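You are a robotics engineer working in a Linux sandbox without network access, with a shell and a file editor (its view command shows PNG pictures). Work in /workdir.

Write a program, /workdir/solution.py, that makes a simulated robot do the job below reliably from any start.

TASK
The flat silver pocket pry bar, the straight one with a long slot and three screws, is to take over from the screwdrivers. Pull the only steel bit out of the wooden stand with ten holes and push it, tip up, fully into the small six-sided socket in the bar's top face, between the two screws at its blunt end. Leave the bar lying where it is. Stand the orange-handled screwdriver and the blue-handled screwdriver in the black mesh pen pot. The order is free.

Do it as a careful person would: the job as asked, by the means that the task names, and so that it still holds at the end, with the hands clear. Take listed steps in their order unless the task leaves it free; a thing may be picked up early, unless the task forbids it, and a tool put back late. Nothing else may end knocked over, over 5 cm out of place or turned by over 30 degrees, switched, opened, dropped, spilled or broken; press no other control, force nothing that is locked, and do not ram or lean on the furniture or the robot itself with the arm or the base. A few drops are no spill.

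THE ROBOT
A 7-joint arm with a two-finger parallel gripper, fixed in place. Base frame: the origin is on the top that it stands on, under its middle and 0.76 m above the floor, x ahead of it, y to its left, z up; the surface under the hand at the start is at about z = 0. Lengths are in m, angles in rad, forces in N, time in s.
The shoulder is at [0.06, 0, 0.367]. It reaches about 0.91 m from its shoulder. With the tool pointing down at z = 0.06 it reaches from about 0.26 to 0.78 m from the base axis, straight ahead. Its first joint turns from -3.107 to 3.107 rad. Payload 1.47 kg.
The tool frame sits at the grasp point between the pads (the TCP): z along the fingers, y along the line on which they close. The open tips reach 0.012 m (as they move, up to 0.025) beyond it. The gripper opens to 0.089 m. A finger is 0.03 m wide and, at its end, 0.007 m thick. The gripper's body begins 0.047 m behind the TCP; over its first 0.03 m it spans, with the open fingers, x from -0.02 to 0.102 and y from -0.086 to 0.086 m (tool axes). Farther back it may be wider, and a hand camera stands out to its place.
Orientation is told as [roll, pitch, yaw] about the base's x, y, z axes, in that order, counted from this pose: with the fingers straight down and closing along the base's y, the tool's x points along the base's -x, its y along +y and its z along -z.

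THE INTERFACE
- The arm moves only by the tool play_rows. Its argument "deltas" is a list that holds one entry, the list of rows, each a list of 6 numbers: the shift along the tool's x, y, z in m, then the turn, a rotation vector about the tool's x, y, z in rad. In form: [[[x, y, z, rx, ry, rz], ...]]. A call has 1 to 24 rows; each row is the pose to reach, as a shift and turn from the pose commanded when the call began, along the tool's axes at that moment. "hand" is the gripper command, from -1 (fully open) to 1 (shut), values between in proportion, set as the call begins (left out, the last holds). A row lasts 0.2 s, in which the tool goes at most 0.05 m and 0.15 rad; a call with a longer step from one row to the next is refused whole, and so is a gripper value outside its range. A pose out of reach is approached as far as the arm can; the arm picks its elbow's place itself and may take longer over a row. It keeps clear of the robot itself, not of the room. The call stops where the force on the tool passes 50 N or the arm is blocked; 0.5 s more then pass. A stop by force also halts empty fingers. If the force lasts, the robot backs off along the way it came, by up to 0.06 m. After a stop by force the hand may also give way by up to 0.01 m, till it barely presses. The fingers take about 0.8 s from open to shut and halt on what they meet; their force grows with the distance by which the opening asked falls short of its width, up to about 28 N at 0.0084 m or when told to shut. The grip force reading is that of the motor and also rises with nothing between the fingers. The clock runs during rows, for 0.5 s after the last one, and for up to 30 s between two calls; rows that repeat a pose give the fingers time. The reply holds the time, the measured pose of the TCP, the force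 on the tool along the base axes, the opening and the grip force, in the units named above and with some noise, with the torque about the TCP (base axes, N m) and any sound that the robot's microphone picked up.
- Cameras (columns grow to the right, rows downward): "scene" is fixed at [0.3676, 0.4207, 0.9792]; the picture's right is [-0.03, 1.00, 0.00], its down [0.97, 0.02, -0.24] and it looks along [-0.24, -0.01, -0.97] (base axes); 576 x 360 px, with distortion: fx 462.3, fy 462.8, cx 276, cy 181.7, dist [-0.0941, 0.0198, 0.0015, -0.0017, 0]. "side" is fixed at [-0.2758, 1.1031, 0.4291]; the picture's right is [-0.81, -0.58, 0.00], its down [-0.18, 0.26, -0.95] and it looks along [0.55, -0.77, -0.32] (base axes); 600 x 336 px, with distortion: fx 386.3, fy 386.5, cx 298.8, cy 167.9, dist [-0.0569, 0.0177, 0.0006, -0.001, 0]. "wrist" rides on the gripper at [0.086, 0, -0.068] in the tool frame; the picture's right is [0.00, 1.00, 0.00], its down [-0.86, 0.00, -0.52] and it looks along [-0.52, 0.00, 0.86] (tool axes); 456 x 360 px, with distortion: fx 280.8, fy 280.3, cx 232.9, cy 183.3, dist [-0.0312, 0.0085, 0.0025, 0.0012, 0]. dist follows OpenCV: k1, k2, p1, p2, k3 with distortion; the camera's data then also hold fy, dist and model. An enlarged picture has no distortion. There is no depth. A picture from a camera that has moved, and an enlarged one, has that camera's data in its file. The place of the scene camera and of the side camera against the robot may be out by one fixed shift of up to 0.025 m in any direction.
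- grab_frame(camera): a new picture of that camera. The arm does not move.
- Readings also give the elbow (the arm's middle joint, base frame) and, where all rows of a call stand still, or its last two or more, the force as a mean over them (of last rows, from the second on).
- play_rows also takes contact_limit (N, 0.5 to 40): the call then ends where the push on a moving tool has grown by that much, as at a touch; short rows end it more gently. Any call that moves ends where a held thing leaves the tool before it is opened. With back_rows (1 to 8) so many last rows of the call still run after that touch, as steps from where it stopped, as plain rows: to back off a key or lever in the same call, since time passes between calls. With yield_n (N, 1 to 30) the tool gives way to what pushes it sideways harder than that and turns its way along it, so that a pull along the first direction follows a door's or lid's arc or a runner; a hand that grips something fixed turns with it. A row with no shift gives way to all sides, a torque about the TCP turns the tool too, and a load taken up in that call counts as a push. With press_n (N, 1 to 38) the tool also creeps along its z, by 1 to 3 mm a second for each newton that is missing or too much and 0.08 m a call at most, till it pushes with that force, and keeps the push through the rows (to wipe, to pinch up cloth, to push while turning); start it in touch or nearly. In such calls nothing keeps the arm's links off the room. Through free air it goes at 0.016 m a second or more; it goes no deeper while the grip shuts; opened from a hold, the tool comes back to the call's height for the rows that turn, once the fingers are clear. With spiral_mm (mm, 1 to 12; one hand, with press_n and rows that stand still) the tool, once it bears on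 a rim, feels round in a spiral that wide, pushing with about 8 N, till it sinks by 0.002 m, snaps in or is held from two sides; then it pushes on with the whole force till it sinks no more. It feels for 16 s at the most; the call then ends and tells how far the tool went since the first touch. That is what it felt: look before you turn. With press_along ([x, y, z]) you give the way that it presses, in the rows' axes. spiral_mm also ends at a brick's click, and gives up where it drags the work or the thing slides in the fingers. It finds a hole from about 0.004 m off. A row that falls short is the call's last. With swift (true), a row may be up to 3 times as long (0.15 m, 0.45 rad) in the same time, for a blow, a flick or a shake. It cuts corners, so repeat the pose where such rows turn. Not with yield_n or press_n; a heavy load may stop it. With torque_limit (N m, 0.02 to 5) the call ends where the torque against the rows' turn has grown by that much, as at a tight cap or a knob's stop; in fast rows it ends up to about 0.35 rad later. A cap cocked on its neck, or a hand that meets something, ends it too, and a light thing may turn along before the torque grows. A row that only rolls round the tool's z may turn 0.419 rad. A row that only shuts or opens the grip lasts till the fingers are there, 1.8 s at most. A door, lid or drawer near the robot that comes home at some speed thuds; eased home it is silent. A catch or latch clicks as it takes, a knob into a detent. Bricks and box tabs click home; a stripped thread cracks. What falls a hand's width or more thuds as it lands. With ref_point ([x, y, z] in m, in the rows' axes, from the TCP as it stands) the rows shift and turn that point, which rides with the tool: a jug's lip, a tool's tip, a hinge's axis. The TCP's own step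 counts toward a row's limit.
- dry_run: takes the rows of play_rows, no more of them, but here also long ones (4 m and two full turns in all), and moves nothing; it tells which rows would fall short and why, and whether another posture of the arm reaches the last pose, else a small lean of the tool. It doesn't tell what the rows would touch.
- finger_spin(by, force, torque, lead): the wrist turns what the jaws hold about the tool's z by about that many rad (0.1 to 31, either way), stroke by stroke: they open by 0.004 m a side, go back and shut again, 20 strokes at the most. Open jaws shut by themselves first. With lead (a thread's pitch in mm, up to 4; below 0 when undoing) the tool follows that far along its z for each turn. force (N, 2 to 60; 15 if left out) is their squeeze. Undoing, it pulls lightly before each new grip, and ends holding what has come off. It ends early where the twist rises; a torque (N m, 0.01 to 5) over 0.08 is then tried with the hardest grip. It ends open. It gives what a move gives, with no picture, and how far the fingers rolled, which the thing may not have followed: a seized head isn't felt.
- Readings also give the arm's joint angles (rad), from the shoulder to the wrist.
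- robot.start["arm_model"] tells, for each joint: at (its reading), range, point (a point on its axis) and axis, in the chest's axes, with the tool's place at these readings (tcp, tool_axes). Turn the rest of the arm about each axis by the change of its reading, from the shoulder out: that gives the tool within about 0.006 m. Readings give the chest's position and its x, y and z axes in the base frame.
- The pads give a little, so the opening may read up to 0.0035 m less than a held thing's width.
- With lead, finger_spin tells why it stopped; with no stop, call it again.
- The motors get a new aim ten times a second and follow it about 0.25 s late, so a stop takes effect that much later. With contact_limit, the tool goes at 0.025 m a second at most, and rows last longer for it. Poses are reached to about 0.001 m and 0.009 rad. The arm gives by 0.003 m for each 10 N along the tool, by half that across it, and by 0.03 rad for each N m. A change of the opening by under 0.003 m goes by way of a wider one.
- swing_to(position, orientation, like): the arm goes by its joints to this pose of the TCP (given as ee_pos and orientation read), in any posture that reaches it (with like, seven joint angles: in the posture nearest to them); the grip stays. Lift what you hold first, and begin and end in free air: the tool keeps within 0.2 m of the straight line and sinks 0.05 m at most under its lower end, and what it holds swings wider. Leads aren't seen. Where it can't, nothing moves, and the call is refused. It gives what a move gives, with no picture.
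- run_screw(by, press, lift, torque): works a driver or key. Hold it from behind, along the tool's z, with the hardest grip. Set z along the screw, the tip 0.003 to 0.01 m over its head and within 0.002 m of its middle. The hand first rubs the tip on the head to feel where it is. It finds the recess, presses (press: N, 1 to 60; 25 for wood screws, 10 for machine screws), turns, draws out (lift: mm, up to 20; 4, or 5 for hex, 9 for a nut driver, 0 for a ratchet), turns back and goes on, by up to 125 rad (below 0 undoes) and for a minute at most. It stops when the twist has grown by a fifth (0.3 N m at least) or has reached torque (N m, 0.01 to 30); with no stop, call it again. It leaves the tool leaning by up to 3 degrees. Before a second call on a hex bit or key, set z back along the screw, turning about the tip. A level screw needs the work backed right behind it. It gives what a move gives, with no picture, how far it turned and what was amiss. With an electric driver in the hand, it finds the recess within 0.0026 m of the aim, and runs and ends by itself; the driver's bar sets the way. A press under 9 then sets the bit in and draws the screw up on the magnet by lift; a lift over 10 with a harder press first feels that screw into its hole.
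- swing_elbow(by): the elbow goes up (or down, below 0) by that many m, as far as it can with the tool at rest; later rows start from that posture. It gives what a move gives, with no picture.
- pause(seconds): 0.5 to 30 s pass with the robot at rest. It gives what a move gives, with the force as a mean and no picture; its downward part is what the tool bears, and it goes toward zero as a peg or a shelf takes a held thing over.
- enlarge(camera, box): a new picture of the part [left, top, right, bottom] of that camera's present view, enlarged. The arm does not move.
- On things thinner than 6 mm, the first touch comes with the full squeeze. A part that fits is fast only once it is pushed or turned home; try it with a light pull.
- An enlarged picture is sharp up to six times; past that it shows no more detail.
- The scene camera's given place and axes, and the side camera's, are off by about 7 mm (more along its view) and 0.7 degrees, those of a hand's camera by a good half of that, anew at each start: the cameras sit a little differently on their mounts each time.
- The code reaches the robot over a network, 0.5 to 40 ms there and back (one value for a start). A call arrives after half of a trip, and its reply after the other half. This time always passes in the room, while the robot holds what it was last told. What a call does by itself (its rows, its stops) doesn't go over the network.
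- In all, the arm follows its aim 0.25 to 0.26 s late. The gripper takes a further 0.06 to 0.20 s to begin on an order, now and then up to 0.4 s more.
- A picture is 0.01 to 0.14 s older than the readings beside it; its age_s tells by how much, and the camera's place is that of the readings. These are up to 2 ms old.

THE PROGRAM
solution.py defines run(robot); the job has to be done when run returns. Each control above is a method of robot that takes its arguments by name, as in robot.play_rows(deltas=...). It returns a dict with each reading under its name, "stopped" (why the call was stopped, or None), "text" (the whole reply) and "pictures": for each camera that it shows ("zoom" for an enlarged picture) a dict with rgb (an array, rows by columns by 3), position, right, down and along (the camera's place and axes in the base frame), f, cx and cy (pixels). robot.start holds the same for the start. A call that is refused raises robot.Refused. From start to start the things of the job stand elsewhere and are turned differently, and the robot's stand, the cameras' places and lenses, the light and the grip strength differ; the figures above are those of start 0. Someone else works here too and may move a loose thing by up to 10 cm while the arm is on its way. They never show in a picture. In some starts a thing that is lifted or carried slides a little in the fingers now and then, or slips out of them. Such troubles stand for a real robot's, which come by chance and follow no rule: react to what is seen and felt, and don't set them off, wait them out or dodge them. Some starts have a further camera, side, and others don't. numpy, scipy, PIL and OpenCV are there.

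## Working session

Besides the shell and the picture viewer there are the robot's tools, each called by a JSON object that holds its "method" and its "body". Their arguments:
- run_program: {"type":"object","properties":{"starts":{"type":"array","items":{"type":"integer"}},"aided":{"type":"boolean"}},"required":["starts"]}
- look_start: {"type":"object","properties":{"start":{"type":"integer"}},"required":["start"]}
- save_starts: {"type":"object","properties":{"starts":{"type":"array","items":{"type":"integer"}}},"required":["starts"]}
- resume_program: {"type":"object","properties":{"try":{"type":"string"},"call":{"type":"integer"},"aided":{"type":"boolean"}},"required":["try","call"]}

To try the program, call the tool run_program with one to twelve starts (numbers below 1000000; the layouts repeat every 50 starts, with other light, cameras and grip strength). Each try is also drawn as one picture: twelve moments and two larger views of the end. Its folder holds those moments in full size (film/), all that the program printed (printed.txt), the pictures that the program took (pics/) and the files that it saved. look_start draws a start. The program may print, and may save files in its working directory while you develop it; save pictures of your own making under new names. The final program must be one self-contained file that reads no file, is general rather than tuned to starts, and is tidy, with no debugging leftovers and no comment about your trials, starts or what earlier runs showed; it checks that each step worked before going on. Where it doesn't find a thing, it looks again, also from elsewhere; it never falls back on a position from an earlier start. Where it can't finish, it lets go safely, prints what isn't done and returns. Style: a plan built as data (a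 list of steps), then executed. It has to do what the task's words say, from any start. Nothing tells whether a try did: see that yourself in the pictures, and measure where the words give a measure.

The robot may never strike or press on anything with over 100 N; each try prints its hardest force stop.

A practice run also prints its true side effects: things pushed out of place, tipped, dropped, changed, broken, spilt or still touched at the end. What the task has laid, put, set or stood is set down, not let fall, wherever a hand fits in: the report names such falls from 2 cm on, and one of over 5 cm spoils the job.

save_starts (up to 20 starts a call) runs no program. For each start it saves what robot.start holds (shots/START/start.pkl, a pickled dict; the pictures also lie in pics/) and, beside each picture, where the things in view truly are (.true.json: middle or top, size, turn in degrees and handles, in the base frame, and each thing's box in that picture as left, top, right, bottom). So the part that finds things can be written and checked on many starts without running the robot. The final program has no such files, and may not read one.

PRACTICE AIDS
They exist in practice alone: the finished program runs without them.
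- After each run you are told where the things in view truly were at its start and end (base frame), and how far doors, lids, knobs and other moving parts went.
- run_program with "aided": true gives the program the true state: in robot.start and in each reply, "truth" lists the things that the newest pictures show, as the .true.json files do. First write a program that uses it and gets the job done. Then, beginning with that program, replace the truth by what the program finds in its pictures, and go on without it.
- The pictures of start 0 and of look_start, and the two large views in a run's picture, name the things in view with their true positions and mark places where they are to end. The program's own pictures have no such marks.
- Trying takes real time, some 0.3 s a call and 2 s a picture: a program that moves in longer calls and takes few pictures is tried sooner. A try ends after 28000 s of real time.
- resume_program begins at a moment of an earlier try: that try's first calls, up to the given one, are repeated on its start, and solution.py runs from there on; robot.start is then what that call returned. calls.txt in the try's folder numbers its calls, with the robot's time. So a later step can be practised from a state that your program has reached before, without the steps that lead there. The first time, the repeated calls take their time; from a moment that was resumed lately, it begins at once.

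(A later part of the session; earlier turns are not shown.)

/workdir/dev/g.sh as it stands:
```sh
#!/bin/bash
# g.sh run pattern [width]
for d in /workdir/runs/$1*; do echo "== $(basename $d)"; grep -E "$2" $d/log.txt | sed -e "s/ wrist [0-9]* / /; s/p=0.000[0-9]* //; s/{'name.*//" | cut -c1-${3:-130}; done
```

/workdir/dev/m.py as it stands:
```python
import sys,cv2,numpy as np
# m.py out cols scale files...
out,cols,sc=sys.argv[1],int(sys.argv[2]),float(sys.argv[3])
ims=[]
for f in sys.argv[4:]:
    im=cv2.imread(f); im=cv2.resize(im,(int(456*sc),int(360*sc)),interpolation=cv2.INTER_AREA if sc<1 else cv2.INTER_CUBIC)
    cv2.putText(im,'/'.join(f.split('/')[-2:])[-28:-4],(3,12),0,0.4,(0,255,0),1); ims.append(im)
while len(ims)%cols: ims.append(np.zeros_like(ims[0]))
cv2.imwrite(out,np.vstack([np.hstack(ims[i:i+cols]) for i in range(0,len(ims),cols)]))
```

{"method": "run_program", "body": {"starts": [2,11,13,14,15,16,17,18,19,32]}}

```text
start 2: the program ran to its end; ended at 328 s after 238 calls; force stops 0; side effects: none; picture: runs/038_start2/film.png
truly, at the start (base frame, m): pry bar side socket top [0.193, 0.653, 0.003], turned -92.0 degrees; cross screwdriver middle [0.138, 0.713, 0.011], turned -90.0 degrees; pen pot middle [0.275, 0.525, 0.049], turned -37.0 degrees; flat screwdriver middle [0.286, 0.749, 0.011], turned 81.0 degrees; bit stand middle [0.07, 0.45, 0.01], turned -90.0 degrees
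truly, at the end (base frame, m): pry bar side socket top [0.194, 0.652, 0.003], turned -93.0 degrees; cross screwdriver middle [0.284, 0.521, 0.077], turned 147.0 degrees; pen pot middle [0.275, 0.525, 0.049], turned -37.0 degrees; flat screwdriver middle [0.263, 0.526, 0.079], turned -27.0 degrees; tip-end screw middle [0.188, 0.551, 0.007], turned -93.0 degrees; cross bit middle [0.19, 0.576, 0.006], turned -93.0 degrees; pry bar cover plate middle [0.191, 0.612, 0.008], turned -93.0 degrees; flat bit middle [0.191, 0.611, 0.006], turned -93.0 degrees; pocket pry bar middle [0.191, 0.6, 0.004], turned -93.0 degrees; bit stand middle [0.07, 0.45, 0.01], turned -90.0 degrees; wristwatch middle [0.46, 0.46, 0.005], turned -93.0 degrees; bunch of keys middle [0.48, 0.64, 0.003], turned -60.0 degrees; torch middle [0.55, 0.47, 0.022], turned -86.0 degrees; coin middle [0.565, 0.615, 0.001], turned -90.0 degrees; wallet middle [0.51, 0.77, 0.009], turned -83.0 degrees; coin middle [0.575, 0.655, 0.001], turned -90.0 degrees
real 356s, 69 pictures

start 11: the program ran to its end; ended at 406 s after 278 calls; force stops 0; side effects: none; picture: runs/038_start11/film.png
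truly, at the start (base frame, m): size fifteen star bit middle [0.008, 0.45, 0.023], turned 0.0 degrees; pry bar side socket top [0.143, 0.653, 0.003], turned -92.0 degrees; cross screwdriver middle [0.144, 0.764, 0.011], turned 170.0 degrees; pen pot middle [0.145, 0.31, 0.049], turned 101.0 degrees; flat screwdriver middle [0.3, 0.651, 0.011], turned -137.0 degrees; bit stand middle [0.021, 0.45, 0.01], turned -90.0 degrees; cross bit middle [0.14, 0.576, 0.006], turned -92.0 degrees; pocket pry bar middle [0.141, 0.6, 0.004], turned -92.0 degrees; pry bar cover plate middle [0.142, 0.612, 0.008], turned -92.0 degrees; flat bit middle [0.142, 0.611, 0.006], turned -92.0 degrees
truly, at the end (base frame, m): size fifteen star bit middle [0.144, 0.653, 0.015], turned -22.0 degrees; pry bar side socket top [0.144, 0.653, 0.003], turned -92.0 degrees; cross screwdriver middle [0.146, 0.297, 0.077], turned 131.0 degrees; pen pot middle [0.143, 0.308, 0.049], turned 103.0 degrees; flat screwdriver middle [0.135, 0.316, 0.079], turned -29.0 degrees; bit stand middle [0.021, 0.45, 0.01], turned -90.0 degrees; magnetic bit handle middle [0.244, 0.115, 0.011], turned 1.0 degrees; cross bit middle [0.141, 0.577, 0.006], turned -92.0 degrees; pocket pry bar middle [0.142, 0.6, 0.004], turned -92.0 degrees; flat bit middle [0.142, 0.611, 0.006], turned -92.0 degrees; pry bar cover plate middle [0.142, 0.612, 0.008], turned -92.0 degrees; wristwatch middle [0.411, 0.46, 0.005], turned -93.0 degrees; screw test block middle [0.23, 0.0, 0.01], turned -84.0 degrees; threadlocker cap middle [0.535, 0.27, 0.067], turned -80.0 degrees
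truly, parts that move: calliper slide slides from 0 (shut) to 100 (open) mm: -0 at the start, -0 to -0 on the way, -0 at the end
stand the orange screwdriver in the pot: the fingers did not get the orange
real 400s, 74 pictures

start 13: the program ran to its end; ended at 354 s after 248 calls; force stops 0; side effects: none; picture: runs/038_start13/film.png
truly, at the start (base frame, m): pry bar side socket top [0.217, 0.603, 0.003], turned -92.0 degrees; cross screwdriver middle [0.119, 0.698, 0.011], turned 150.0 degrees; pen pot middle [0.221, 0.27, 0.049], turned 142.0 degrees; flat screwdriver middle [0.355, 0.501, 0.011], turned -107.0 degrees; cross bit middle [0.214, 0.526, 0.006], turned -92.0 degrees; pry bar cover plate middle [0.216, 0.562, 0.008], turned -92.0 degrees; pocket pry bar middle [0.215, 0.55, 0.004], turned -92.0 degrees; flat bit middle [0.216, 0.561, 0.006], turned -92.0 degrees; bit stand middle [0.095, 0.4, 0.01], turned -90.0 degrees
truly, at the end (base frame, m): pry bar side socket top [0.217, 0.604, 0.003], turned -92.0 degrees; cross screwdriver middle [0.224, 0.26, 0.077], turned 123.0 degrees; pen pot middle [0.219, 0.269, 0.049], turned 145.0 degrees; flat screwdriver middle [0.207, 0.275, 0.079], turned 1.0 degrees; bit stand middle [0.095, 0.399, 0.01], turned -90.0 degrees; magnetic bit handle middle [0.244, 0.065, 0.011], turned 1.0 degrees; cross bit middle [0.214, 0.527, 0.006], turned -92.0 degrees; threadlocker cap middle [0.535, 0.22, 0.067], turned -80.0 degrees; pocket pry bar middle [0.215, 0.551, 0.004], turned -92.0 degrees; wristwatch middle [0.485, 0.41, 0.005], turned -93.0 degrees; flat bit middle [0.215, 0.562, 0.006], turned -92.0 degrees; threadlocker stick middle [0.535, 0.22, 0.034], turned -80.0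 degrees; pry bar cover plate middle [0.215, 0.563, 0.008], turned -92.0 degrees; screw test block middle [0.23, -0.05, 0.01], turned -84.0 degrees
real 366s, 72 pictures

start 14: the program ran to its end; ended at 599 s after 414 calls; force stops 0; side effects: none; picture: runs/038_start14/film.png
truly, at the start (base frame, m): size fifteen star bit middle [0.272, 0.293, 0.023], turned -45.0 degrees; pry bar side socket top [0.511, 0.341, 0.003], turned -137.0 degrees; cross screwdriver middle [0.622, 0.321, 0.011], turned -53.0 degrees; pen pot middle [0.324, 0.1, 0.049], turned -12.0 degrees; flat screwdriver middle [0.545, 0.165, 0.011], turned -111.0 degrees; bit stand middle [0.281, 0.284, 0.01], turned -135.0 degrees; cross bit middle [0.455, 0.289, 0.006], turned -137.0 degrees; pocket pry bar middle [0.472, 0.305, 0.004], turned -137.0 degrees; pry bar cover plate middle [0.481, 0.314, 0.008], turned -137.0 degrees; flat bit middle [0.48, 0.313, 0.006], turned -137.0 degrees
truly, at the end (base frame, m): size fifteen star bit middle [0.51, 0.341, 0.015], turned -60.0 degrees; pry bar side socket top [0.51, 0.341, 0.003], turned -130.0 degrees; cross screwdriver middle [0.318, 0.092, 0.077], turned 67.0 degrees; pen pot middle [0.324, 0.101, 0.049], turned -13.0 degrees; flat screwdriver middle [0.324, 0.113, 0.079], turned -66.0 degrees; tip-end screw middle [0.445, 0.263, 0.007], turned -130.0 degrees; bit stand middle [0.282, 0.284, 0.01], turned -135.0 degrees; wristwatch middle [0.564, 0.016, 0.005], turned -138.0 degrees; pocket pry bar middle [0.476, 0.301, 0.004], turned -130.0 degrees; magnetic bit handle middle [0.218, -0.127, 0.011], turned -44.0 degrees; pry bar cover plate middle [0.484, 0.31, 0.008], turned -130.0 degrees; torch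 middle [0.635, -0.041, 0.022], turned -131.0 degrees; threadlocker cap middle [0.534, -0.223, 0.067], turned -125.0 degrees
truly, parts that move: calliper slide slides from 0 (shut) to 100 (open) mm: -0 at the start, -0 to -0 on the way, -0 at the end
seat the bit in the pry bar's socket: the upright bit slipped out of the fingers
seat the bit in the pry bar's socket: a swing was stopped: the held thing left the tool; the commanded pose is now the measured one
stand the orange screwdriver in the pot: the orange slipped out of the fingers
real 594s, 119 pictures

start 15: the program ran to its end; ended at 300 s after 218 calls; force stops 0; side effects: none; picture: runs/038_start15/film.png
truly, at the start (base frame, m): size fifteen star bit middle [0.293, 0.273, 0.023], turned -45.0 degrees; pry bar side socket top [0.532, 0.32, 0.003], turned -137.0 degrees; cross screwdriver middle [0.496, 0.424, 0.011], turned -45.0 degrees; pen pot middle [0.445, 0.087, 0.049], turned -21.0 degrees; flat screwdriver middle [0.662, 0.332, 0.011], turned 102.0 degrees; bit stand middle [0.302, 0.264, 0.01], turned -135.0 degrees; cross bit middle [0.476, 0.268, 0.006], turned -137.0 degrees; pry bar cover plate middle [0.502, 0.293, 0.008], turned -137.0 degrees; flat bit middle [0.502, 0.292, 0.006], turned -137.0 degrees; pocket pry bar middle [0.494, 0.284, 0.004], turned -137.0 degrees
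truly, at the end (base frame, m): size fifteen star bit middle [0.533, 0.32, 0.015], turned -60.0 degrees; pry bar side socket top [0.533, 0.32, 0.003], turned -133.0 degrees; cross screwdriver middle [0.442, 0.097, 0.077], turned -67.0 degrees; pen pot middle [0.444, 0.087, 0.049], turned -21.0 degrees; flat screwdriver middle [0.452, 0.076, 0.079], turned 89.0 degrees; wristwatch middle [0.585, -0.005, 0.005], turned -138.0 degrees; tip-end screw middle [0.463, 0.246, 0.007], turned -133.0 degrees; cross bit middle [0.48, 0.264, 0.006], turned -133.0 degrees; torch middle [0.656, -0.061, 0.022], turned -131.0 degrees; pocket pry bar middle [0.497, 0.282, 0.004], turned -133.0 degrees; flat bit middle [0.504, 0.29, 0.006], turned -133.0 degrees; pry bar cover plate middle [0.505, 0.29, 0.008], turned -133.0 degrees; threadlocker cap middle [0.534, -0.223, 0.067], turned -125.0 degrees; bit stand middle [0.302, 0.264, 0.01], turned -135.0 degrees; bunch of keys middle [0.726, 0.108, 0.003], turned -105.0 degrees; threadlocker stick middle [0.534, -0.223, 0.034], turned -125.0 degrees
real 355s, 64 pictures

start 16: the program ran to its end; ended at 297 s after 215 calls; force stops 0; side effects: none; picture: runs/038_start16/film.png
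truly, at the start (base frame, m): pry bar side socket top [0.17, 0.603, 0.003], turned -92.0 degrees; cross screwdriver middle [0.183, 0.702, 0.011], turned 159.0 degrees; pen pot middle [0.281, 0.329, 0.049], turned -103.0 degrees; flat screwdriver middle [0.379, 0.679, 0.011], turned 92.0 degrees; threadlocker cap middle [0.535, 0.22, 0.067], turned -80.0 degrees; threadlocker stick middle [0.535, 0.22, 0.034], turned -80.0 degrees; torch middle [0.528, 0.42, 0.022], turned -86.0 degrees; wristwatch middle [0.438, 0.41, 0.005], turned -93.0 degrees; tin lid middle [0.42, -0.05, 0.057], turned -90.0 degrees; magnetic bit handle middle [0.244, 0.065, 0.011], turned 1.0 degrees
truly, at the end (base frame, m): pry bar side socket top [0.17, 0.602, 0.003], turned -93.0 degrees; cross screwdriver middle [0.29, 0.322, 0.077], turned 118.0 degrees; pen pot middle [0.281, 0.328, 0.049], turned -103.0 degrees; flat screwdriver middle [0.27, 0.326, 0.079], turned -6.0 degrees; wristwatch middle [0.438, 0.41, 0.005], turned -93.0 degrees; threadlocker cap middle [0.535, 0.22, 0.067], turned -80.0 degrees; torch middle [0.528, 0.42, 0.022], turned -86.0 degrees; bit stand middle [0.049, 0.4, 0.01], turned -90.0 degrees; pocket pry bar middle [0.168, 0.549, 0.004], turned -93.0 degrees; pry bar cover plate middle [0.168, 0.561, 0.008], turned -93.0 degrees; threadlocker stick middle [0.535, 0.22, 0.034], turned -80.0 degrees; magnetic bit handle middle [0.244, 0.065, 0.011], turned 1.0 degrees; bunch of keys middle [0.458, 0.59, 0.003], turned -60.0 degrees; coin middle [0.543, 0.565, 0.001], turned -90.0 degrees
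truly, parts that move: calliper slide slides from 0 (shut) to 100 (open) mm: -0 at the start, -0 to -0 on the way, -0 at the end
real 342s, 64 pictures

start 17: the program ran to its end; ended at 565 s after 390 calls; force stops 0; side effects: none; picture: runs/038_start17/film.png
truly, at the start (base frame, m): size fifteen star bit middle [-0.011, 0.4, 0.023], turned 0.0 degrees; pry bar side socket top [0.124, 0.603, 0.003], turned -92.0 degrees; cross screwdriver middle [0.108, 0.709, 0.011], turned 138.0 degrees; pen pot middle [0.273, 0.389, 0.049], turned -176.0 degrees; flat screwdriver middle [0.242, 0.585, 0.011], turned -164.0 degrees; bit stand middle [0.002, 0.4, 0.01], turned -90.0 degrees; cross bit middle [0.121, 0.526, 0.006], turned -92.0 degrees; pry bar cover plate middle [0.123, 0.562, 0.008], turned -92.0 degrees; pocket pry bar middle [0.122, 0.55, 0.004], turned -92.0 degrees; flat bit middle [0.123, 0.561, 0.006], turned -92.0 degrees
truly, at the end (base frame, m): size fifteen star bit middle [0.124, 0.611, 0.015], turned -21.0 degrees; pry bar side socket top [0.124, 0.611, 0.003], turned -93.0 degrees; cross screwdriver middle [0.277, 0.381, 0.077], turned 122.0 degrees; pen pot middle [0.273, 0.39, 0.049], turned -177.0 degrees; flat screwdriver middle [0.266, 0.399, 0.079], turned -32.0 degrees; wristwatch middle [0.392, 0.41, 0.005], turned -93.0 degrees; cross bit middle [0.121, 0.534, 0.006], turned -93.0 degrees; torch middle [0.482, 0.42, 0.022], turned -86.0 degrees; pocket pry bar middle [0.122, 0.558, 0.004], turned -93.0 degrees; pry bar cover plate middle [0.122, 0.57, 0.008], turned -93.0 degrees; flat bit middle [0.122, 0.569, 0.006], turned -93.0 degrees; bunch of keys middle [0.412, 0.59, 0.003], turned -60.0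 degrees; bit stand middle [0.002, 0.4, 0.01], turned -90.0 degrees; threadlocker cap middle [0.535, 0.22, 0.067], turned -80.0 degrees; coin middle [0.497, 0.565, 0.001], turned -90.0 degrees; threadlocker stick middle [0.535, 0.22, 0.034], turned -80.0 degrees
seat the bit in the pry bar's socket: the bit has shifted in the fingers
stand the blue screwdriver in the pot: the blue slipped out of the fingers
stand the blue screwdriver in the pot: the blue slipped out of the fingers
real 548s, 112 pictures

start 18: the program ran to its end; ended at 409 s after 288 calls; force stops 0; side effects: none; picture: runs/038_start18/film.png
truly, at the start (base frame, m): size fifteen star bit middle [0.068, 0.45, 0.023], turned 0.0 degrees; pry bar side socket top [0.204, 0.653, 0.003], turned -92.0 degrees; cross screwdriver middle [0.185, 0.785, 0.011], turned 38.0 degrees; pen pot middle [0.193, 0.372, 0.049], turned -178.0 degrees; flat screwdriver middle [0.365, 0.669, 0.011], turned -120.0 degrees; bit stand middle [0.081, 0.45, 0.01], turned -90.0 degrees; cross bit middle [0.201, 0.576, 0.006], turned -92.0 degrees; pocket pry bar middle [0.202, 0.6, 0.004], turned -92.0 degrees; flat bit middle [0.203, 0.611, 0.006], turned -92.0 degrees; pry bar cover plate middle [0.203, 0.612, 0.008], turned -92.0 degrees
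truly, at the end (base frame, m): size fifteen star bit middle [0.204, 0.652, 0.015], turned -19.0 degrees; pry bar side socket top [0.204, 0.652, 0.003], turned -92.0 degrees; cross screwdriver middle [0.122, 0.292, 0.077], turned 26.0 degrees; pen pot middle [0.131, 0.295, 0.049], turned 180.0 degrees; flat screwdriver middle [0.142, 0.302, 0.08], turned -178.0 degrees; bit stand middle [0.081, 0.45, 0.01], turned -90.0 degrees; magnetic bit handle middle [0.244, 0.115, 0.011], turned 1.0 degrees; pocket pry bar middle [0.202, 0.6, 0.004], turned -92.0 degrees; pry bar cover plate middle [0.202, 0.612, 0.008], turned -92.0 degrees; screw test block middle [0.23, 0.0, 0.01], turned -84.0 degrees
stand the blue screwdriver in the pot: the blue slipped out of the fingers
real 406s, 80 pictures

start 19: the program ran to its end; ended at 388 s after 270 calls; force stops 0; side effects: none; picture: runs/038_start19/film.png
truly, at the start (base frame, m): size fifteen star bit middle [0.013, 0.4, 0.023], turned 0.0 degrees; pry bar side socket top [0.149, 0.603, 0.003], turned -92.0 degrees; cross screwdriver middle [0.05, 0.65, 0.011], turned 0.0 degrees; pen pot middle [0.27, 0.376, 0.049], turned 52.0 degrees; flat screwdriver middle [0.217, 0.651, 0.011], turned -109.0 degrees; bit stand middle [0.026, 0.4, 0.01], turned -90.0 degrees
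truly, at the end (base frame, m): size fifteen star bit middle [0.151, 0.604, 0.015], turned -20.0 degrees; pry bar side socket top [0.151, 0.604, 0.003], turned -92.0 degrees; cross screwdriver middle [0.273, 0.366, 0.077], turned 120.0 degrees; pen pot middle [0.267, 0.373, 0.049], turned 55.0 degrees; flat screwdriver middle [0.256, 0.382, 0.079], turned -4.0 degrees; wristwatch middle [0.416, 0.41, 0.005], turned -93.0 degrees; pocket pry bar middle [0.149, 0.551, 0.004], turned -92.0 degrees; pry bar cover plate middle [0.149, 0.563, 0.008], turned -92.0 degrees; flat bit middle [0.149, 0.562, 0.006], turned -92.0 degrees; bit stand middle [0.026, 0.4, 0.01], turned -90.0 degrees; torch middle [0.506, 0.42, 0.022], turned -86.0 degrees; bunch of keys middle [0.436, 0.59, 0.003], turned -60.0 degrees; threadlocker cap middle [0.535, 0.22, 0.067], turned -80.0 degrees; threadlocker stick middle [0.535, 0.22, 0.034], turned -80.0 degrees; coin middle [0.521, 0.565, 0.001], turned -90.0 degrees; magnetic bit handle middle [0.244, 0.065, 0.011], turned 1.0 degrees
truly, parts that move: calliper slide slides from 0 (shut) to 100 (open) mm: -0 at the start, -0 to -0 on the way, -0 at the end
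stand the orange screwdriver in the pot: the orange is not where it was
real 403s, 75 pictures

start 32: the program ran to its end; ended at 434 s after 304 calls; force stops 0; side effects: none; picture: runs/038_start32/film.png
truly, at the start (base frame, m): pry bar side socket top [0.466, 0.316, 0.003], turned -137.0 degrees; cross screwdriver middle [0.588, 0.336, 0.011], turned 144.0 degrees; pen pot middle [0.327, 0.066, 0.049], turned -106.0 degrees; flat screwdriver middle [0.48, 0.234, 0.011], turned 62.0 degrees; tip-end screw middle [0.391, 0.247, 0.007], turned -137.0 degrees; cross bit middle [0.41, 0.264, 0.006], turned -137.0 degrees; pry bar cover plate middle [0.436, 0.288, 0.008], turned -137.0 degrees; flat bit middle [0.435, 0.287, 0.006], turned -137.0 degrees; pocket pry bar middle [0.427, 0.28, 0.004], turned -137.0 degrees; bit stand middle [0.235, 0.26, 0.01], turned -135.0 degrees; wristwatch middle [0.518, -0.009, 0.005], turned -138.0 degrees; bunch of keys middle [0.66, 0.104, 0.003], turned -105.0 degrees
truly, at the end (base frame, m): size fifteen star bit middle [0.466, 0.316, 0.015], turned -66.0 degrees; pry bar side socket top [0.466, 0.316, 0.003], turned -138.0 degrees; cross screwdriver middle [0.319, 0.081, 0.077], turned -32.0 degrees; pen pot middle [0.327, 0.075, 0.049], turned -101.0 degrees; flat screwdriver middle [0.341, 0.082, 0.08], turned -109.0 degrees; tip-end screw middle [0.391, 0.248, 0.007], turned -138.0 degrees; wristwatch middle [0.518, -0.009, 0.005], turned -138.0 degrees; cross bit middle [0.41, 0.264, 0.006], turned -138.0 degrees; bit stand middle [0.235, 0.259, 0.01], turned -135.0 degrees; pocket pry bar middle [0.427, 0.28, 0.004], turned -138.0 degrees; flat bit middle [0.435, 0.288, 0.006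], turned -138.0 degrees; pry bar cover plate middle [0.436, 0.288, 0.008], turned -138.0 degrees; notch screw middle [0.455, 0.304, 0.007], turned -138.0 degrees; torch middle [0.589, -0.066, 0.022], turned -131.0 degrees; magnetic bit handle middle [0.183, -0.162, 0.011], turned -44.0 degrees; socket-end screw middle [0.472, 0.322, 0.007], turned -138.0 degrees
truly, parts that move: calliper slide slides from 0 (shut) to 100 (open) mm: -0 at the start, -0 to -0 on the way, -0 at the end
stand the blue screwdriver in the pot: the blue slipped out of the fingers
real 444s, 83 pictures
```

```bash
cd /workdir; dev/g.sh 038 'SNAG|RES (seated|rim|pot way|floor|ERROR)' 110
```

```text
== 038_start11
 192s #27 RES seated 0.71 [-0.1, 0.1, -0.0] None
 210s #31 SNAG the fingers did not get the orange
 266s #41 RES pot way [ 0.33 -0.57 -0.75] [] 0.15
 273s #41 RES floor [-0.3, 0.7, 1.6] elev 49
 275s #42 RES rim True
 344s #58 RES pot way [-0.63  0.37 -0.69] [array([-0.09,  0.43, -0.9 ])] 0.30
 351s #58 RES floor [-0.2, 0.8, 0.6] elev 43
 353s #59 RES rim True
 377s #66 RES seated 0.69 [-0.1, 0.1, 0.0] None
== 038_start13
 201s #33 RES seated 0.78 [-0.2, 0.0, -0.0] None
 225s #39 RES pot way [ 0.33 -0.57 -0.75] [] 0.15
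 232s #39 RES floor [-1.0, 0.4, 0.5] elev 49
 234s #40 RES rim True
 306s #56 RES pot way [-0.66  0.02 -0.75] [array([-0.33,  0.29, -0.9 ])] 0.55
 313s #56 RES floor [0.1, 1.1, 0.5] elev 49
 315s #57 RES rim True
 340s #64 RES seated 0.78 [-0.2, 0.0, -0.0] None
== 038_start14
 153s #23 SNAG the upright bit slipped out of the fingers
 166s #26 RES seated 0.24 [1.7, -3.0, -0.0] None
 280s #45 SNAG a swing was stopped: the held thing left the tool; the commanded pose is now the measured one
 294s #48 RES seated 0.23 [-1.2, -2.1, 0.0] None
 425s #73 RES seated 0.79 [-0.1, 0.0, -0.0] None
 443s #78 SNAG the orange slipped out of the fingers
 480s #88 RES pot way [-0.33 -0.57 -0.75] [] 0.15
 488s #88 RES floor [0.7, 0.2, -0.1] elev 49
 489s #89 RES rim True
 537s #103 RES pot way [-0.32  0.58 -0.75] [array([ 0.09,  0.43, -0.9 ])] 0.55
 544s #103 RES floor [0.2, 0.6, 1.2] elev 49
 546s #104 RES rim True
 570s #111 RES seated 0.69 [-0.1, -0.0, 0.0] None
== 038_start15
 203s #27 RES seated 0.71 [-0.1, -0.0, 0.0] None
 231s #33 RES pot way [-0.33  0.57 -0.75] [] 0.15
 238s #33 RES floor [-0.3, -1.0, -0.4] elev 49
 240s #34 RES rim True
 294s #48 RES pot way [ 0.01 -0.66 -0.75] [array([ 0.08, -0.43, -0.9 ])] 0.55
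 302s #48 RES floor [0.8, -1.5, 1.2] elev 49
 304s #49 RES rim True
 328s #56 RES seated 0.75 [-0.1, 0.0, -0.0] None
== 038_start16
 194s #27 RES seated 0.72 [-0.1, -0.0, -0.0] None
 222s #33 RES pot way [ 0.33 -0.57 -0.75] [] 0.15
 228s #33 RES floor [0.3, 0.6, -0.5] elev 49
 231s #34 RES rim True
 283s #48 RES pot way [-0.73 -0.   -0.68] [array([-0.28,  0.49, -0.83])] 0.30
 290s #48 RES floor [-0.3, -1.5, 0.3] elev 43
 292s #49 RES rim True
 317s #56 RES seated 0.71 [-0.1, -0.0, -0.0] None
== 038_start17
 202s #32 SNAG the bit has shifted in the fingers
 235s #38 RES seated 0.26 [-0.1, 5.0, -0.0] None
 316s #48 RES seated 0.73 [-0.1, -0.0, -0.0] None
 341s #54 RES pot way [ 0.33 -0.58 -0.75] [] 0.15
 348s #54 RES floor [0.3, -0.2, 0.2] elev 49
 350s #55 RES rim True
 388s #67 SNAG the blue slipped out of the fingers
 446s #82 SNAG the blue slipped out of the fingers
 494s #96 RES pot way [-0.61  0.37 -0.7 ] [array([-0.33,  0.29, -0.9 ])] 0.55
 501s #96 RES floor [0.3, -0.3, 0.7] elev 45
 503s #97 RES rim True
 525s #104 RES seated 0.71 [-0.1, -0.0, 0.0] None
== 038_start18
 193s #27 RES seated 0.72 [-0.1, 0.0, 0.0] None
 221s #34 RES pot way [-0.57 -0.33 -0.75] [] 0.15
 228s #34 RES floor [-1.0, 0.2, -1.7] elev 49
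 230s #35 RES rim True
 298s #50 SNAG the blue slipped out of the fingers
 351s #64 RES pot way [ 0.44 -0.5  -0.75] [array([ 0.38,  0.22, -0.9 ])] 0.70
 358s #64 RES floor [1.4, -0.1, 1.2] elev 48
 360s #65 RES rim True
 383s #72 RES seated 0.63 [-0.1, 0.0, -0.0] None
== 038_start19
 198s #27 RES seated 0.70 [-0.2, -0.0, -0.0] None
 214s #32 SNAG the orange is not where it was
 269s #42 RES pot way [ 0.33 -0.57 -0.75] [] 0.15
 276s #42 RES floor [-0.1, -0.6, -1.0] elev 49
 278s #43 RES rim True
 347s #59 RES pot way [-0.66  0.02 -0.75] [array([-0.33,  0.29, -0.9 ])] 0.55
 354s #59 RES floor [0.3, 0.5, 0.2] elev 49
 356s #60 RES rim True
 380s #67 RES seated 0.69 [-0.2, 0.0, 0.0] None
== 038_start2
 195s #30 RES seated 0.72 [-0.2, 0.0, -0.0] None
 240s #38 RES pot way [ 0.57 -0.33 -0.75] [] 0.15
 248s #38 RES floor [0.7, 0.1, -0.1] elev 49
 250s #39 RES rim True
 299s #53 RES pot way [-0.62  0.34 -0.7 ] [array([-0.41,  0.15, -0.9 ])] 0.55
 306s #53 RES floor [0.1, 0.8, -0.1] elev 45
 308s #54 RES rim True
 332s #61 RES seated 0.72 [-0.2, 0.0, -0.0] None
== 038_start32
 201s #27 RES seated 0.76 [-0.1, 0.0, -0.0] None
 257s #36 RES pot way [-0.58  0.33 -0.75] [] 0.15
 265s #36 RES floor [0.3, -0.6, 0.7] elev 48
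 267s #37 RES rim True
 314s #50 SNAG the blue slipped out of the fingers
 386s #66 RES pot way [-0.13 -0.75 -0.65] [array([ 0.43, -0.09, -0.9 ])] 0.60
 393s #66 RES floor [1.0, 0.1, 14.4] elev 41
 395s #67 RES rim True
 419s #75 RES seated 0.75 [-0.1, 0.0, 0.0] None
```

```bash
cd /workdir; sed -n '/314s #50/,/400s/p' runs/038_start32/log.txt | cut -c1-170 | head -90; python dev/m.py dev/v.png 3 1 runs/038_start32/v0{59,64,65,66,67,69}.png
```

```text
 314s #50    play_rows {} t=258.3 [450.7, 178.4, 69.0] w=0.0 F [1.0, -0.1, 0.9] stopped in row 10: the held thing left the tool; the commanded pose is now the measured on
 314s #50 SNAG the blue slipped out of the fingers
 314s #50    pause {} t=259.3 [450.4, 178.1, 68.7] w=0.0 F [0.08, -0.24, -0.03] 
 315s #50    play_rows {'hand': 0.7303370786516854} t=260.8 [450.4, 178.1, 68.7] w=12.1 F [0.0, -0.15, 0.14] 
 315s #50    play_rows {} t=262.1 [443.3, 164.5, 95.1] w=12.1 F [-0.1, 0.2, 0.6] 
 315s #50    play_rows {} t=263.2 [443.0, 165.2, 144.5] w=12.1 F [-0.3, 0.0, 0.7] 
 316s #50    swing_to {} t=264.9 [433.5, 170.5, 244.8] w=12.1 F [-0.8, 0.5, 0.1] 
 317s #50    swing_to {} t=266.4 [353.6, 46.6, 304.1] w=12.1 F [0.8, 0.7, -0.6] 
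 317s #50    pause {} t=267.4 [353.9, 46.6, 304.2] w=12.1 F [0.24, 0.13, 0.17] 
 319s #51 S pot wrist 51 r=0.04 p=0.0015 | 0.52 [327.2, 66.6, 98.0] 0.0
 320s #52 S pot wrist 52 r=0.018 p=0.001 | 0.52 [328.0, 67.2, 98.0] 0.0
 321s #52 S blue wrist 51 r=0.04 p=0.0015 | 0.45 [483.4, 238.7, 11.5] 52.5
 322s #52    swing_to {} t=270.3 [332.0, 87.9, 297.3] w=12.1 F [0.1, 0.3, 0.3] 
 323s #52    pause {} t=271.3 [332.0, 87.8, 297.2] w=12.1 F [-0.06, 0.0, -0.08] 
 326s #53    swing_to {} t=274.3 [322.6, 70.6, 297.6] w=12.1 F [0.4, -0.5, 0.4] 
 326s #53    swing_to {} t=277.1 [311.7, 54.5, 297.0] w=12.1 F [-0.3, 0.7, 1.1] 
 327s #53    pause {} t=278.1 [311.6, 54.6, 297.0] w=12.1 F [0.04, -0.32, 0.05] 
 329s #54 in pot blue [0.   0.11] [347.9, 90.9, 88.2] [-0.19 -0.23 -0.96] None
 330s #54    swing_to {} t=279.8 [344.5, 96.9, 304.4] w=12.1 F [0.0, -0.5, 0.2] 
 330s #54    pause {} t=280.8 [344.4, 96.6, 304.4] w=12.1 F [0.02, -0.2, 0.28] 
 332s #55 S stand wrist 55 r=0.04 p=0.0015 | 0.83 [236.4, 258.4, 19.0] 45.1
 332s #55 S pot wrist 55 r=0.04 p=0.0015 | 0.43 [327.4, 66.0, 98.0] 0.0
 334s #56 S pot wrist 56 r=0.018 p=0.001 | 0.48 [327.9, 66.5, 98.0] 0.0
 334s #56    swing_to {} t=282.1 [345.1, 95.7, 304.3] w=12.1 F [0.3, -0.6, 1.6] 
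 335s #56    pause {} t=283.1 [345.0, 95.8, 304.3] w=12.1 F [0.27, -0.14, 0.14] 
 336s #57 S stand wrist 57 r=0.04 p=0.0015 | 0.83 [236.4, 258.6, 19.0] 45.1
 336s #57 S pot wrist 57 r=0.04 p=0.0015 | 0.44 [328.1, 66.6, 98.0] 0.0
 338s #58 S pot wrist 58 r=0.018 p=0.001 | 0.48 [328.0, 67.3, 98.0] 0.0
 340s #58    swing_to {} t=287.5 [324.8, 83.5, 303.7] w=12.1 F [0.1, -0.3, 0.3] 
 341s #58    swing_to {} t=291.0 [309.1, 74.7, 297.3] w=12.1 F [0.9, 0.0, 0.3] 
 342s #58    pause {} t=292.0 [309.2, 74.7, 297.3] w=12.1 F [0.14, 0.1, -0.04] 
 345s #59    swing_to {} t=295.2 [323.3, 62.7, 297.4] w=12.1 F [-0.1, 0.0, -0.4] 
 345s #59    swing_to {} t=297.9 [338.0, 49.1, 297.3] w=12.1 F [0.1, -0.1, -0.8] 
 346s #59    pause {} t=298.9 [337.9, 49.1, 297.3] w=12.1 F [0.06, -0.08, -0.09] 
 347s #60 in pot orange [0.72 0.58] [321.1, 77.5, 83.4] [ 0.43 -0.09 -0.9 ] None
 348s #60    swing_to {} t=300.9 [428.1, 138.9, 276.7] w=12.1 F [0.4, 0.4, -0.2] 
 349s #60    swing_to {} t=302.9 [477.2, 274.2, 187.9] w=12.1 F [0.7, -1.3, -1.2] 
 349s #60    pause {} t=303.9 [477.2, 274.1, 187.9] w=12.1 F [-0.04, 0.09, -0.27] 
 351s #61 S blue wrist 61 r=0.04 p=0.0015 | 0.72 [483.6, 234.7, 11.5] 49.8
 353s #62 S blue wrist 62 r=0.018 p=0.001 | 0.74 [483.5, 234.7, 11.5] 50.1
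 354s #62    play_rows {'hand': 0.05617977528089879} t=307.1 [476.7, 274.3, 187.7] w=42.1 F [-0.04, -0.2, 0.12] 
 355s #62    swing_to {} t=308.6 [451.1, 196.9, 86.6] w=42.1 F [-0.8, -0.1, -0.8] 
 356s #62    play_rows {'contact_limit': 4.0} t=311.5 [451.7, 195.4, 26.0] w=42.1 F [-0.5, -0.3, -0.3] 
 357s #62    play_rows {'hand': 1.0} t=313.2 [451.8, 195.4, 25.9] w=26.0 F [-0.23, -0.16, 0.05] 
 357s #62    play_rows {} t=314.3 [451.8, 195.4, 25.9] w=26.0 F [0.19, -0.04, 0.52] 
 359s #62    play_rows {} t=316.6 [451.0, 194.6, 71.5] w=26.0 F [0.9, 0.2, -0.5] 
 361s #62    swing_to {} t=320.0 [494.8, 235.3, 70.9] w=26.0 F [0.2, 0.4, -0.3] 
 362s #62    swing_to {} t=322.5 [533.9, 274.4, 70.7] w=26.0 F [0.5, 0.3, -0.4] 
 363s #62    play_rows {'contact_limit': 4.0} t=324.0 [532.9, 273.8, 45.7] w=25.6 F [-0.2, -0.2, -0.4] 
 365s #62    play_rows {'contact_limit': 2.5} t=329.0 [533.3, 273.0, 26.0] w=25.6 F [0.2, -0.1, 0.2] stopped in row 22: the force on the tool changed by as much as was as
 365s #62 RES set down blue [-0.1, -0.8, 0.1] [0.2, -0.1, 0.2] [0.01, 0.03, 0.0]
 366s #62    play_rows {'hand': 0.05617977528089879} t=330.5 [533.3, 273.0, 25.9] w=41.6 F [0.12, 0.07, 0.14] 
 367s #62    play_rows {} t=332.6 [533.2, 272.8, 85.4] w=41.6 F [0.1, 0.2, -0.3] 
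 368s #62    swing_to {} t=334.4 [480.5, 207.3, 188.5] w=41.6 F [0.1, -0.1, -0.2] 
 368s #62    pause {} t=335.4 [480.7, 207.2, 188.3] w=41.6 F [-0.1, -0.24, 0.03] 
 370s #63 S bar wrist 63 r=0.04 p=0.0015 | 0.54 [429.4, 281.1, 9.5] 42.3
 370s #63 S blue wrist 63 r=0.04 p=0.0015 | 0.66 [509.2, 230.0, 11.5] -119.4
 372s #64 S blue wrist 64 r=0.018 p=0.001 | 0.59 [509.4, 229.0, 11.5] -118.9
 373s #64    play_rows {'hand': 0.05617977528089879} t=337.2 [480.7, 207.2, 188.2] w=41.6 F [-0.09, 0.03, -0.25] 
 373s #64    swing_to {} t=339.9 [544.7, 310.5, 135.8] w=41.6 F [-0.2, -0.2, 0.5] 
 374s #64    swing_to {} t=342.4 [555.1, 310.4, 81.8] w=41.6 F [0.3, -0.9, -0.3] 
 375s #64    pause {} t=343.4 [554.9, 310.6, 81.8] w=41.6 F [0.11, -0.05, -0.07] 
 377s #65 S Hblue wrist 65 r=0.006 p=0.0007 | 0.79 [507.9, 229.1, 11.5] -119.8
 377s #65    play_rows {'contact_limit': 4.0} t=346.6 [538.9, 282.5, 30.4] w=41.6 F [-0.2, -0.8, -0.2] 
 378s #65    play_rows {'hand': 1.0} t=348.1 [538.9, 282.6, 30.4] w=26.0 F [-0.03, 0.29, 0.03] 
 379s #65    play_rows {} t=349.2 [538.8, 282.6, 30.4] w=26.0 F [0.24, -0.15, 0.02] 
 380s #65    play_rows {} t=351.7 [538.4, 282.7, 75.6] w=26.0 F [0.0, 0.4, -0.9] 
 383s #65    swing_to {} t=355.3 [459.4, 244.5, 186.0] w=26.0 F [0.2, -0.5, -0.2] 
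 384s #65    swing_to {} t=357.9 [371.1, 174.2, 271.3] w=26.0 F [0.1, 0.5, -0.5] 
 385s #65    pause {} t=358.9 [371.0, 173.8, 272.0] w=26.0 F [-0.14, 0.12, -0.64] 
 386s #66 S RIM wrist 66 r=0.006 p=0.0007 | 0.45 [326.7, 65.9, 98.0] 0.0
 386s #66 RES pot way [-0.13 -0.75 -0.65] [array([ 0.43, -0.09, -0.9 ])] 0.60
 387s #66    play_rows {} t=360.2 [371.9, 171.1, 330.7] w=26.0 F [0.6, -0.2, -1.3] 
 388s #66    play_rows {} t=362.5 [352.4, 47.2, 330.3] w=26.0 F [-0.1, -0.2, 0.0] 
 391s #66    play_rows {'contact_limit': 3.0} t=367.8 [347.3, 53.2, 210.1] w=26.0 F [-0.5, -0.7, -0.8] 
 392s #66    play_rows {'contact_limit': 3.0} t=370.4 [347.7, 55.5, 168.1] w=26.0 F [0.0, -0.1, -0.1] stopped in row 9: the force on the tool changed by as much as was as
 393s #66    play_rows {'contact_limit': 2.0} t=371.5 [347.6, 55.7, 168.1] w=26.0 F [-0.3, 0.0, 1.0] stopped in row 3: the force on the tool changed by as much as was ask
 393s #66 RES floor [1.0, 0.1, 14.4] elev 41
 393s #66    pause {} t=372.5 [347.6, 55.7, 168.1] w=26.0 F [-0.23, 0.03, 0.9] 
 395s #67 S RIM wrist 67 r=0.015 p=0.0007 | 0.32 [324.6, 71.7, 98.0] 0.0
 395s #67 RES rim True
 395s #67    pause {} t=373.6 [347.7, 55.7, 168.1] w=26.0 F [0.2, 0.08, 0.89] 
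 397s #68 S RIM wrist 68 r=0.015 p=0.0007 | 0.31 [324.6, 71.7, 98.0] 0.0
 397s #68    play_rows {'hand': 0.05617977528089879} t=375.1 [347.7, 55.7, 168.0] w=41.5 F [-0.35, 0.05, -0.1] 
 398s #68    play_rows {} t=377.2 [354.8, 101.4, 206.6] w=41.5 F [0.2, -0.5, 0.1] 
 399s #68    swing_to {} t=380.3 [353.8, 46.0, 304.5] w=41.5 F [-0.3, -0.3, 0.5] 
 399s #68    pause {} t=381.3 [353.8, 46.0, 304.3] w=41.5 F [-0.14, 0.14, 0.23] 
 401s #69 S pot wrist 69 r=0.04 p=0.0015 | 0.35 [329.2, 74.9, 98.0] 0.0
 402s #70 S pot wrist 70 r=0.018 p=0.001 | 0.40 [329.8, 75.0, 98.0] 0.0
 403s #70    swing_to {} t=384.2 [333.6, 94.8, 297.4] w=41.5 F [-0.4, -1.0, -0.9] 
```

View /workdir/dev/v.png

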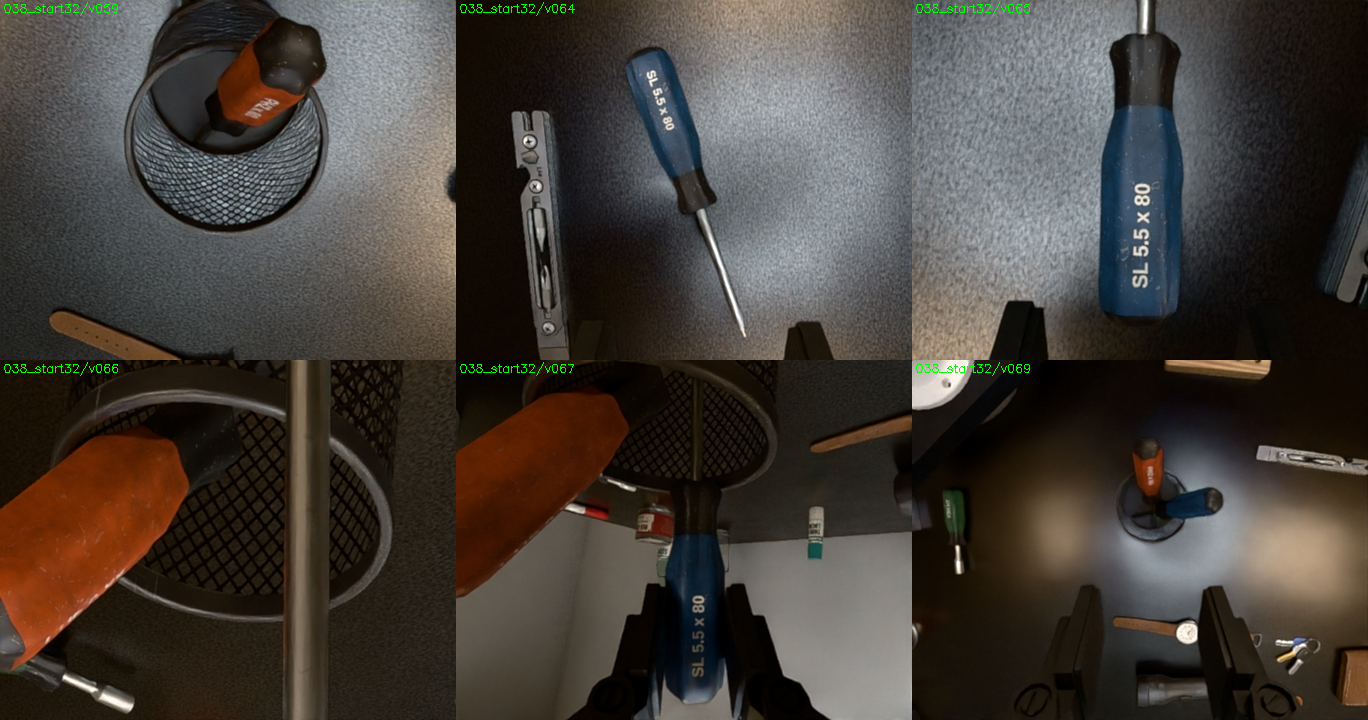

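```bash
cd /workdir; for s in 17 14 15; do dev/g.sh 038_start$s 'SNAG|RES (touch|glide|pull)|held bit|S BLUNT' 130 | cut -c7-; done
```

```text
_start17
#30 held bit 0.39 0.02 [-0.2, -0.2, 9.2] [-0.2, -0.2, 34.2] phase -0.9
#31 held bit 0.56 0.64 [-0.1, -0.3, 9.2] [-0.1, -0.2, 34.2] phase -0.0
#31 S BLUNT_END r=0.007 | 0.64 [123.6, 602.3, 9.5] 87.9
#31 RES touch [-2.6, 0.1, 1.4] cos 1.0
#31 RES glide [1.8, -0.2, 0.6] [-0.  0.  0.] 1
#31 RES glide [3.1, -0.5, 0.9] [-0.  0.  0.] 1
#31 RES glide [5.1, -0.7, 0.7] [-0.  0.  0.] 1
#31 RES glide [5.1, -0.2, 0.6] [ 0.1 -0.  -0. ] 2
#31 RES glide [6.5, -0.2, 1.0] [ 0.1 -0.  -0. ] 2
#31 RES glide [6.5, -0.2, 1.0] [ 0.1 -0.  -0. ] 2
#32 held bit 0.65 0.41 [1.2, 0.1, 9.2] [1.1, -0.1, 34.2] phase -22.2
#32 SNAG the bit has shifted in the fingers
#38 S BLUNT_END r=0.007 | 0.69 [123.9, 609.8, 9.5] 88.0
#44 held bit 0.61 0.02 [0.1, -0.1, 9.2] [0.1, -0.1, 34.2] phase 0.9
#45 held bit 0.61 0.44 [0.6, 0.3, 9.2] [0.7, 0.4, 34.2] phase -0.3
#45 S BLUNT_END r=0.007 | 0.54 [123.9, 609.7, 9.5] 87.3
#45 RES touch [-3.2, -0.6, 1.3] cos 1.0
#45 RES glide [0.8, -0.9, -0.3] [-0.  0.  0.] 1
#45 RES glide [2.2, -0.7, -0.4] [-0.  0.  0.] 1
#45 RES glide [3.9, -0.7, -0.5] [-0.  0.  0.] 1
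#45 RES glide [5.4, -0.2, -1.3] [ 0.1 -0.  -0. ] 2
#45 RES glide [5.6, 0.0, -3.4] [ 0.1 -0.  -0. ] 2
#45 RES glide [6.1, -0.3, -6.0] [ 0.1 -0.  -0. ] 2
#45 RES glide [8.0, -0.4, -6.2] [-0.  0.  0.] 12
#45 RES glide [-0.0, -0.2, -6.0] [-0.  0.  0.] 1
#45 RES pull 0.99 [-0.1, -0.5, 2.6]
#48 S BLUNT_END r=0.007 | 0.53 [123.7, 610.4, 9.5] 86.5
#67 SNAG the blue slipped out of the fingers
#82 SNAG the blue slipped out of the fingers
#104 S BLUNT_END r=0.007 | 0.55 [124.1, 610.5, 9.5] 87.2
_start14
#23 held bit 0.56 0.02 [-0.3, 0.3, 9.4] [-0.3, 0.3, 34.4] phase -0.1
#23 SNAG the upright bit slipped out of the fingers
#26 S BLUNT_END r=0.007 | 0.63 [510.9, 340.1, 9.5] 42.9
#45 held bit 0.46 0.02 [-0.0, -0.2, 9.3] [-0.0, -0.2, 34.3] phase 0.6
#45 SNAG a swing was stopped: the held thing left the tool; the commanded pose is now the measured one
#48 S BLUNT_END r=0.007 | 0.70 [511.1, 340.5, 9.5] 42.9
#69 held bit 0.64 0.02 [0.3, 0.0, 9.3] [0.3, 0.0, 34.3] phase -0.6
#70 held bit 0.62 0.55 [0.6, 0.0, 9.3] [1.0, -0.3, 34.3] phase -0.4
#70 S BLUNT_END r=0.007 | 0.61 [510.9, 340.7, 9.5] 42.9
#70 RES touch [-3.1, 0.4, 1.0] cos 1.0
#70 RES glide [0.7, 0.5, -0.4] [-0.  0.  0.] 1
#70 RES glide [2.2, 0.5, -0.5] [-0.  0.  0.] 1
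#70 RES glide [3.6, 0.2, -0.5] [-0.  0.  0.] 1
#70 RES glide [3.9, 0.9, -1.2] [ 0.07 -0.07 -0.  ] 2
#70 RES glide [5.1, 0.0, -2.9] [ 0.07 -0.07 -0.  ] 2
#70 RES glide [4.9, 0.4, -6.2] [ 0.07 -0.07 -0.  ] 2
#70 RES glide [7.0, 0.1, -6.3] [-0.  0.  0.] 12
#70 RES glide [1.0, 0.3, -6.1] [-0.  0.  0.] 1
#70 RES pull 3.29 [0.5, 0.8, 2.5]
#73 S BLUNT_END r=0.007 | 0.67 [510.3, 340.4, 9.5] 49.9
#78 SNAG the orange slipped out of the fingers
#111 S BLUNT_END r=0.007 | 0.60 [510.2, 340.1, 9.5] 49.8
_start15
#23 held bit 0.41 0.02 [0.7, -0.0, 9.9] [0.7, -0.0, 34.9] phase -1.7
#24 held bit 0.57 0.80 [0.9, 0.3, 9.9] [0.9, 0.4, 34.9] phase 0.1
#24 S BLUNT_END r=0.007 | 0.56 [531.4, 320.6, 9.5] 42.9
#24 RES touch [-2.9, 0.2, 0.5] cos 1.0
#24 RES glide [1.9, 0.2, -1.2] [-0.  0.  0.] 1
#24 RES glide [2.1, 0.2, -1.8] [ 0.07 -0.07 -0.  ] 2
#24 RES glide [3.4, -0.4, -3.5] [ 0.07 -0.07 -0.  ] 2
#24 RES glide [2.9, -0.2, -6.5] [ 0.07 -0.07 -0.  ] 2
#24 RES glide [5.3, -0.2, -6.7] [-0.  0.  0.] 12
#24 RES glide [0.5, -0.3, -6.7] [-0.  0.  0.] 1
#24 RES pull 1.60 [0.4, 0.5, 2.7]
#27 S BLUNT_END r=0.007 | 0.55 [532.4, 320.3, 9.5] 46.8
#56 S BLUNT_END r=0.007 | 0.69 [532.6, 320.5, 9.5] 46.7
```

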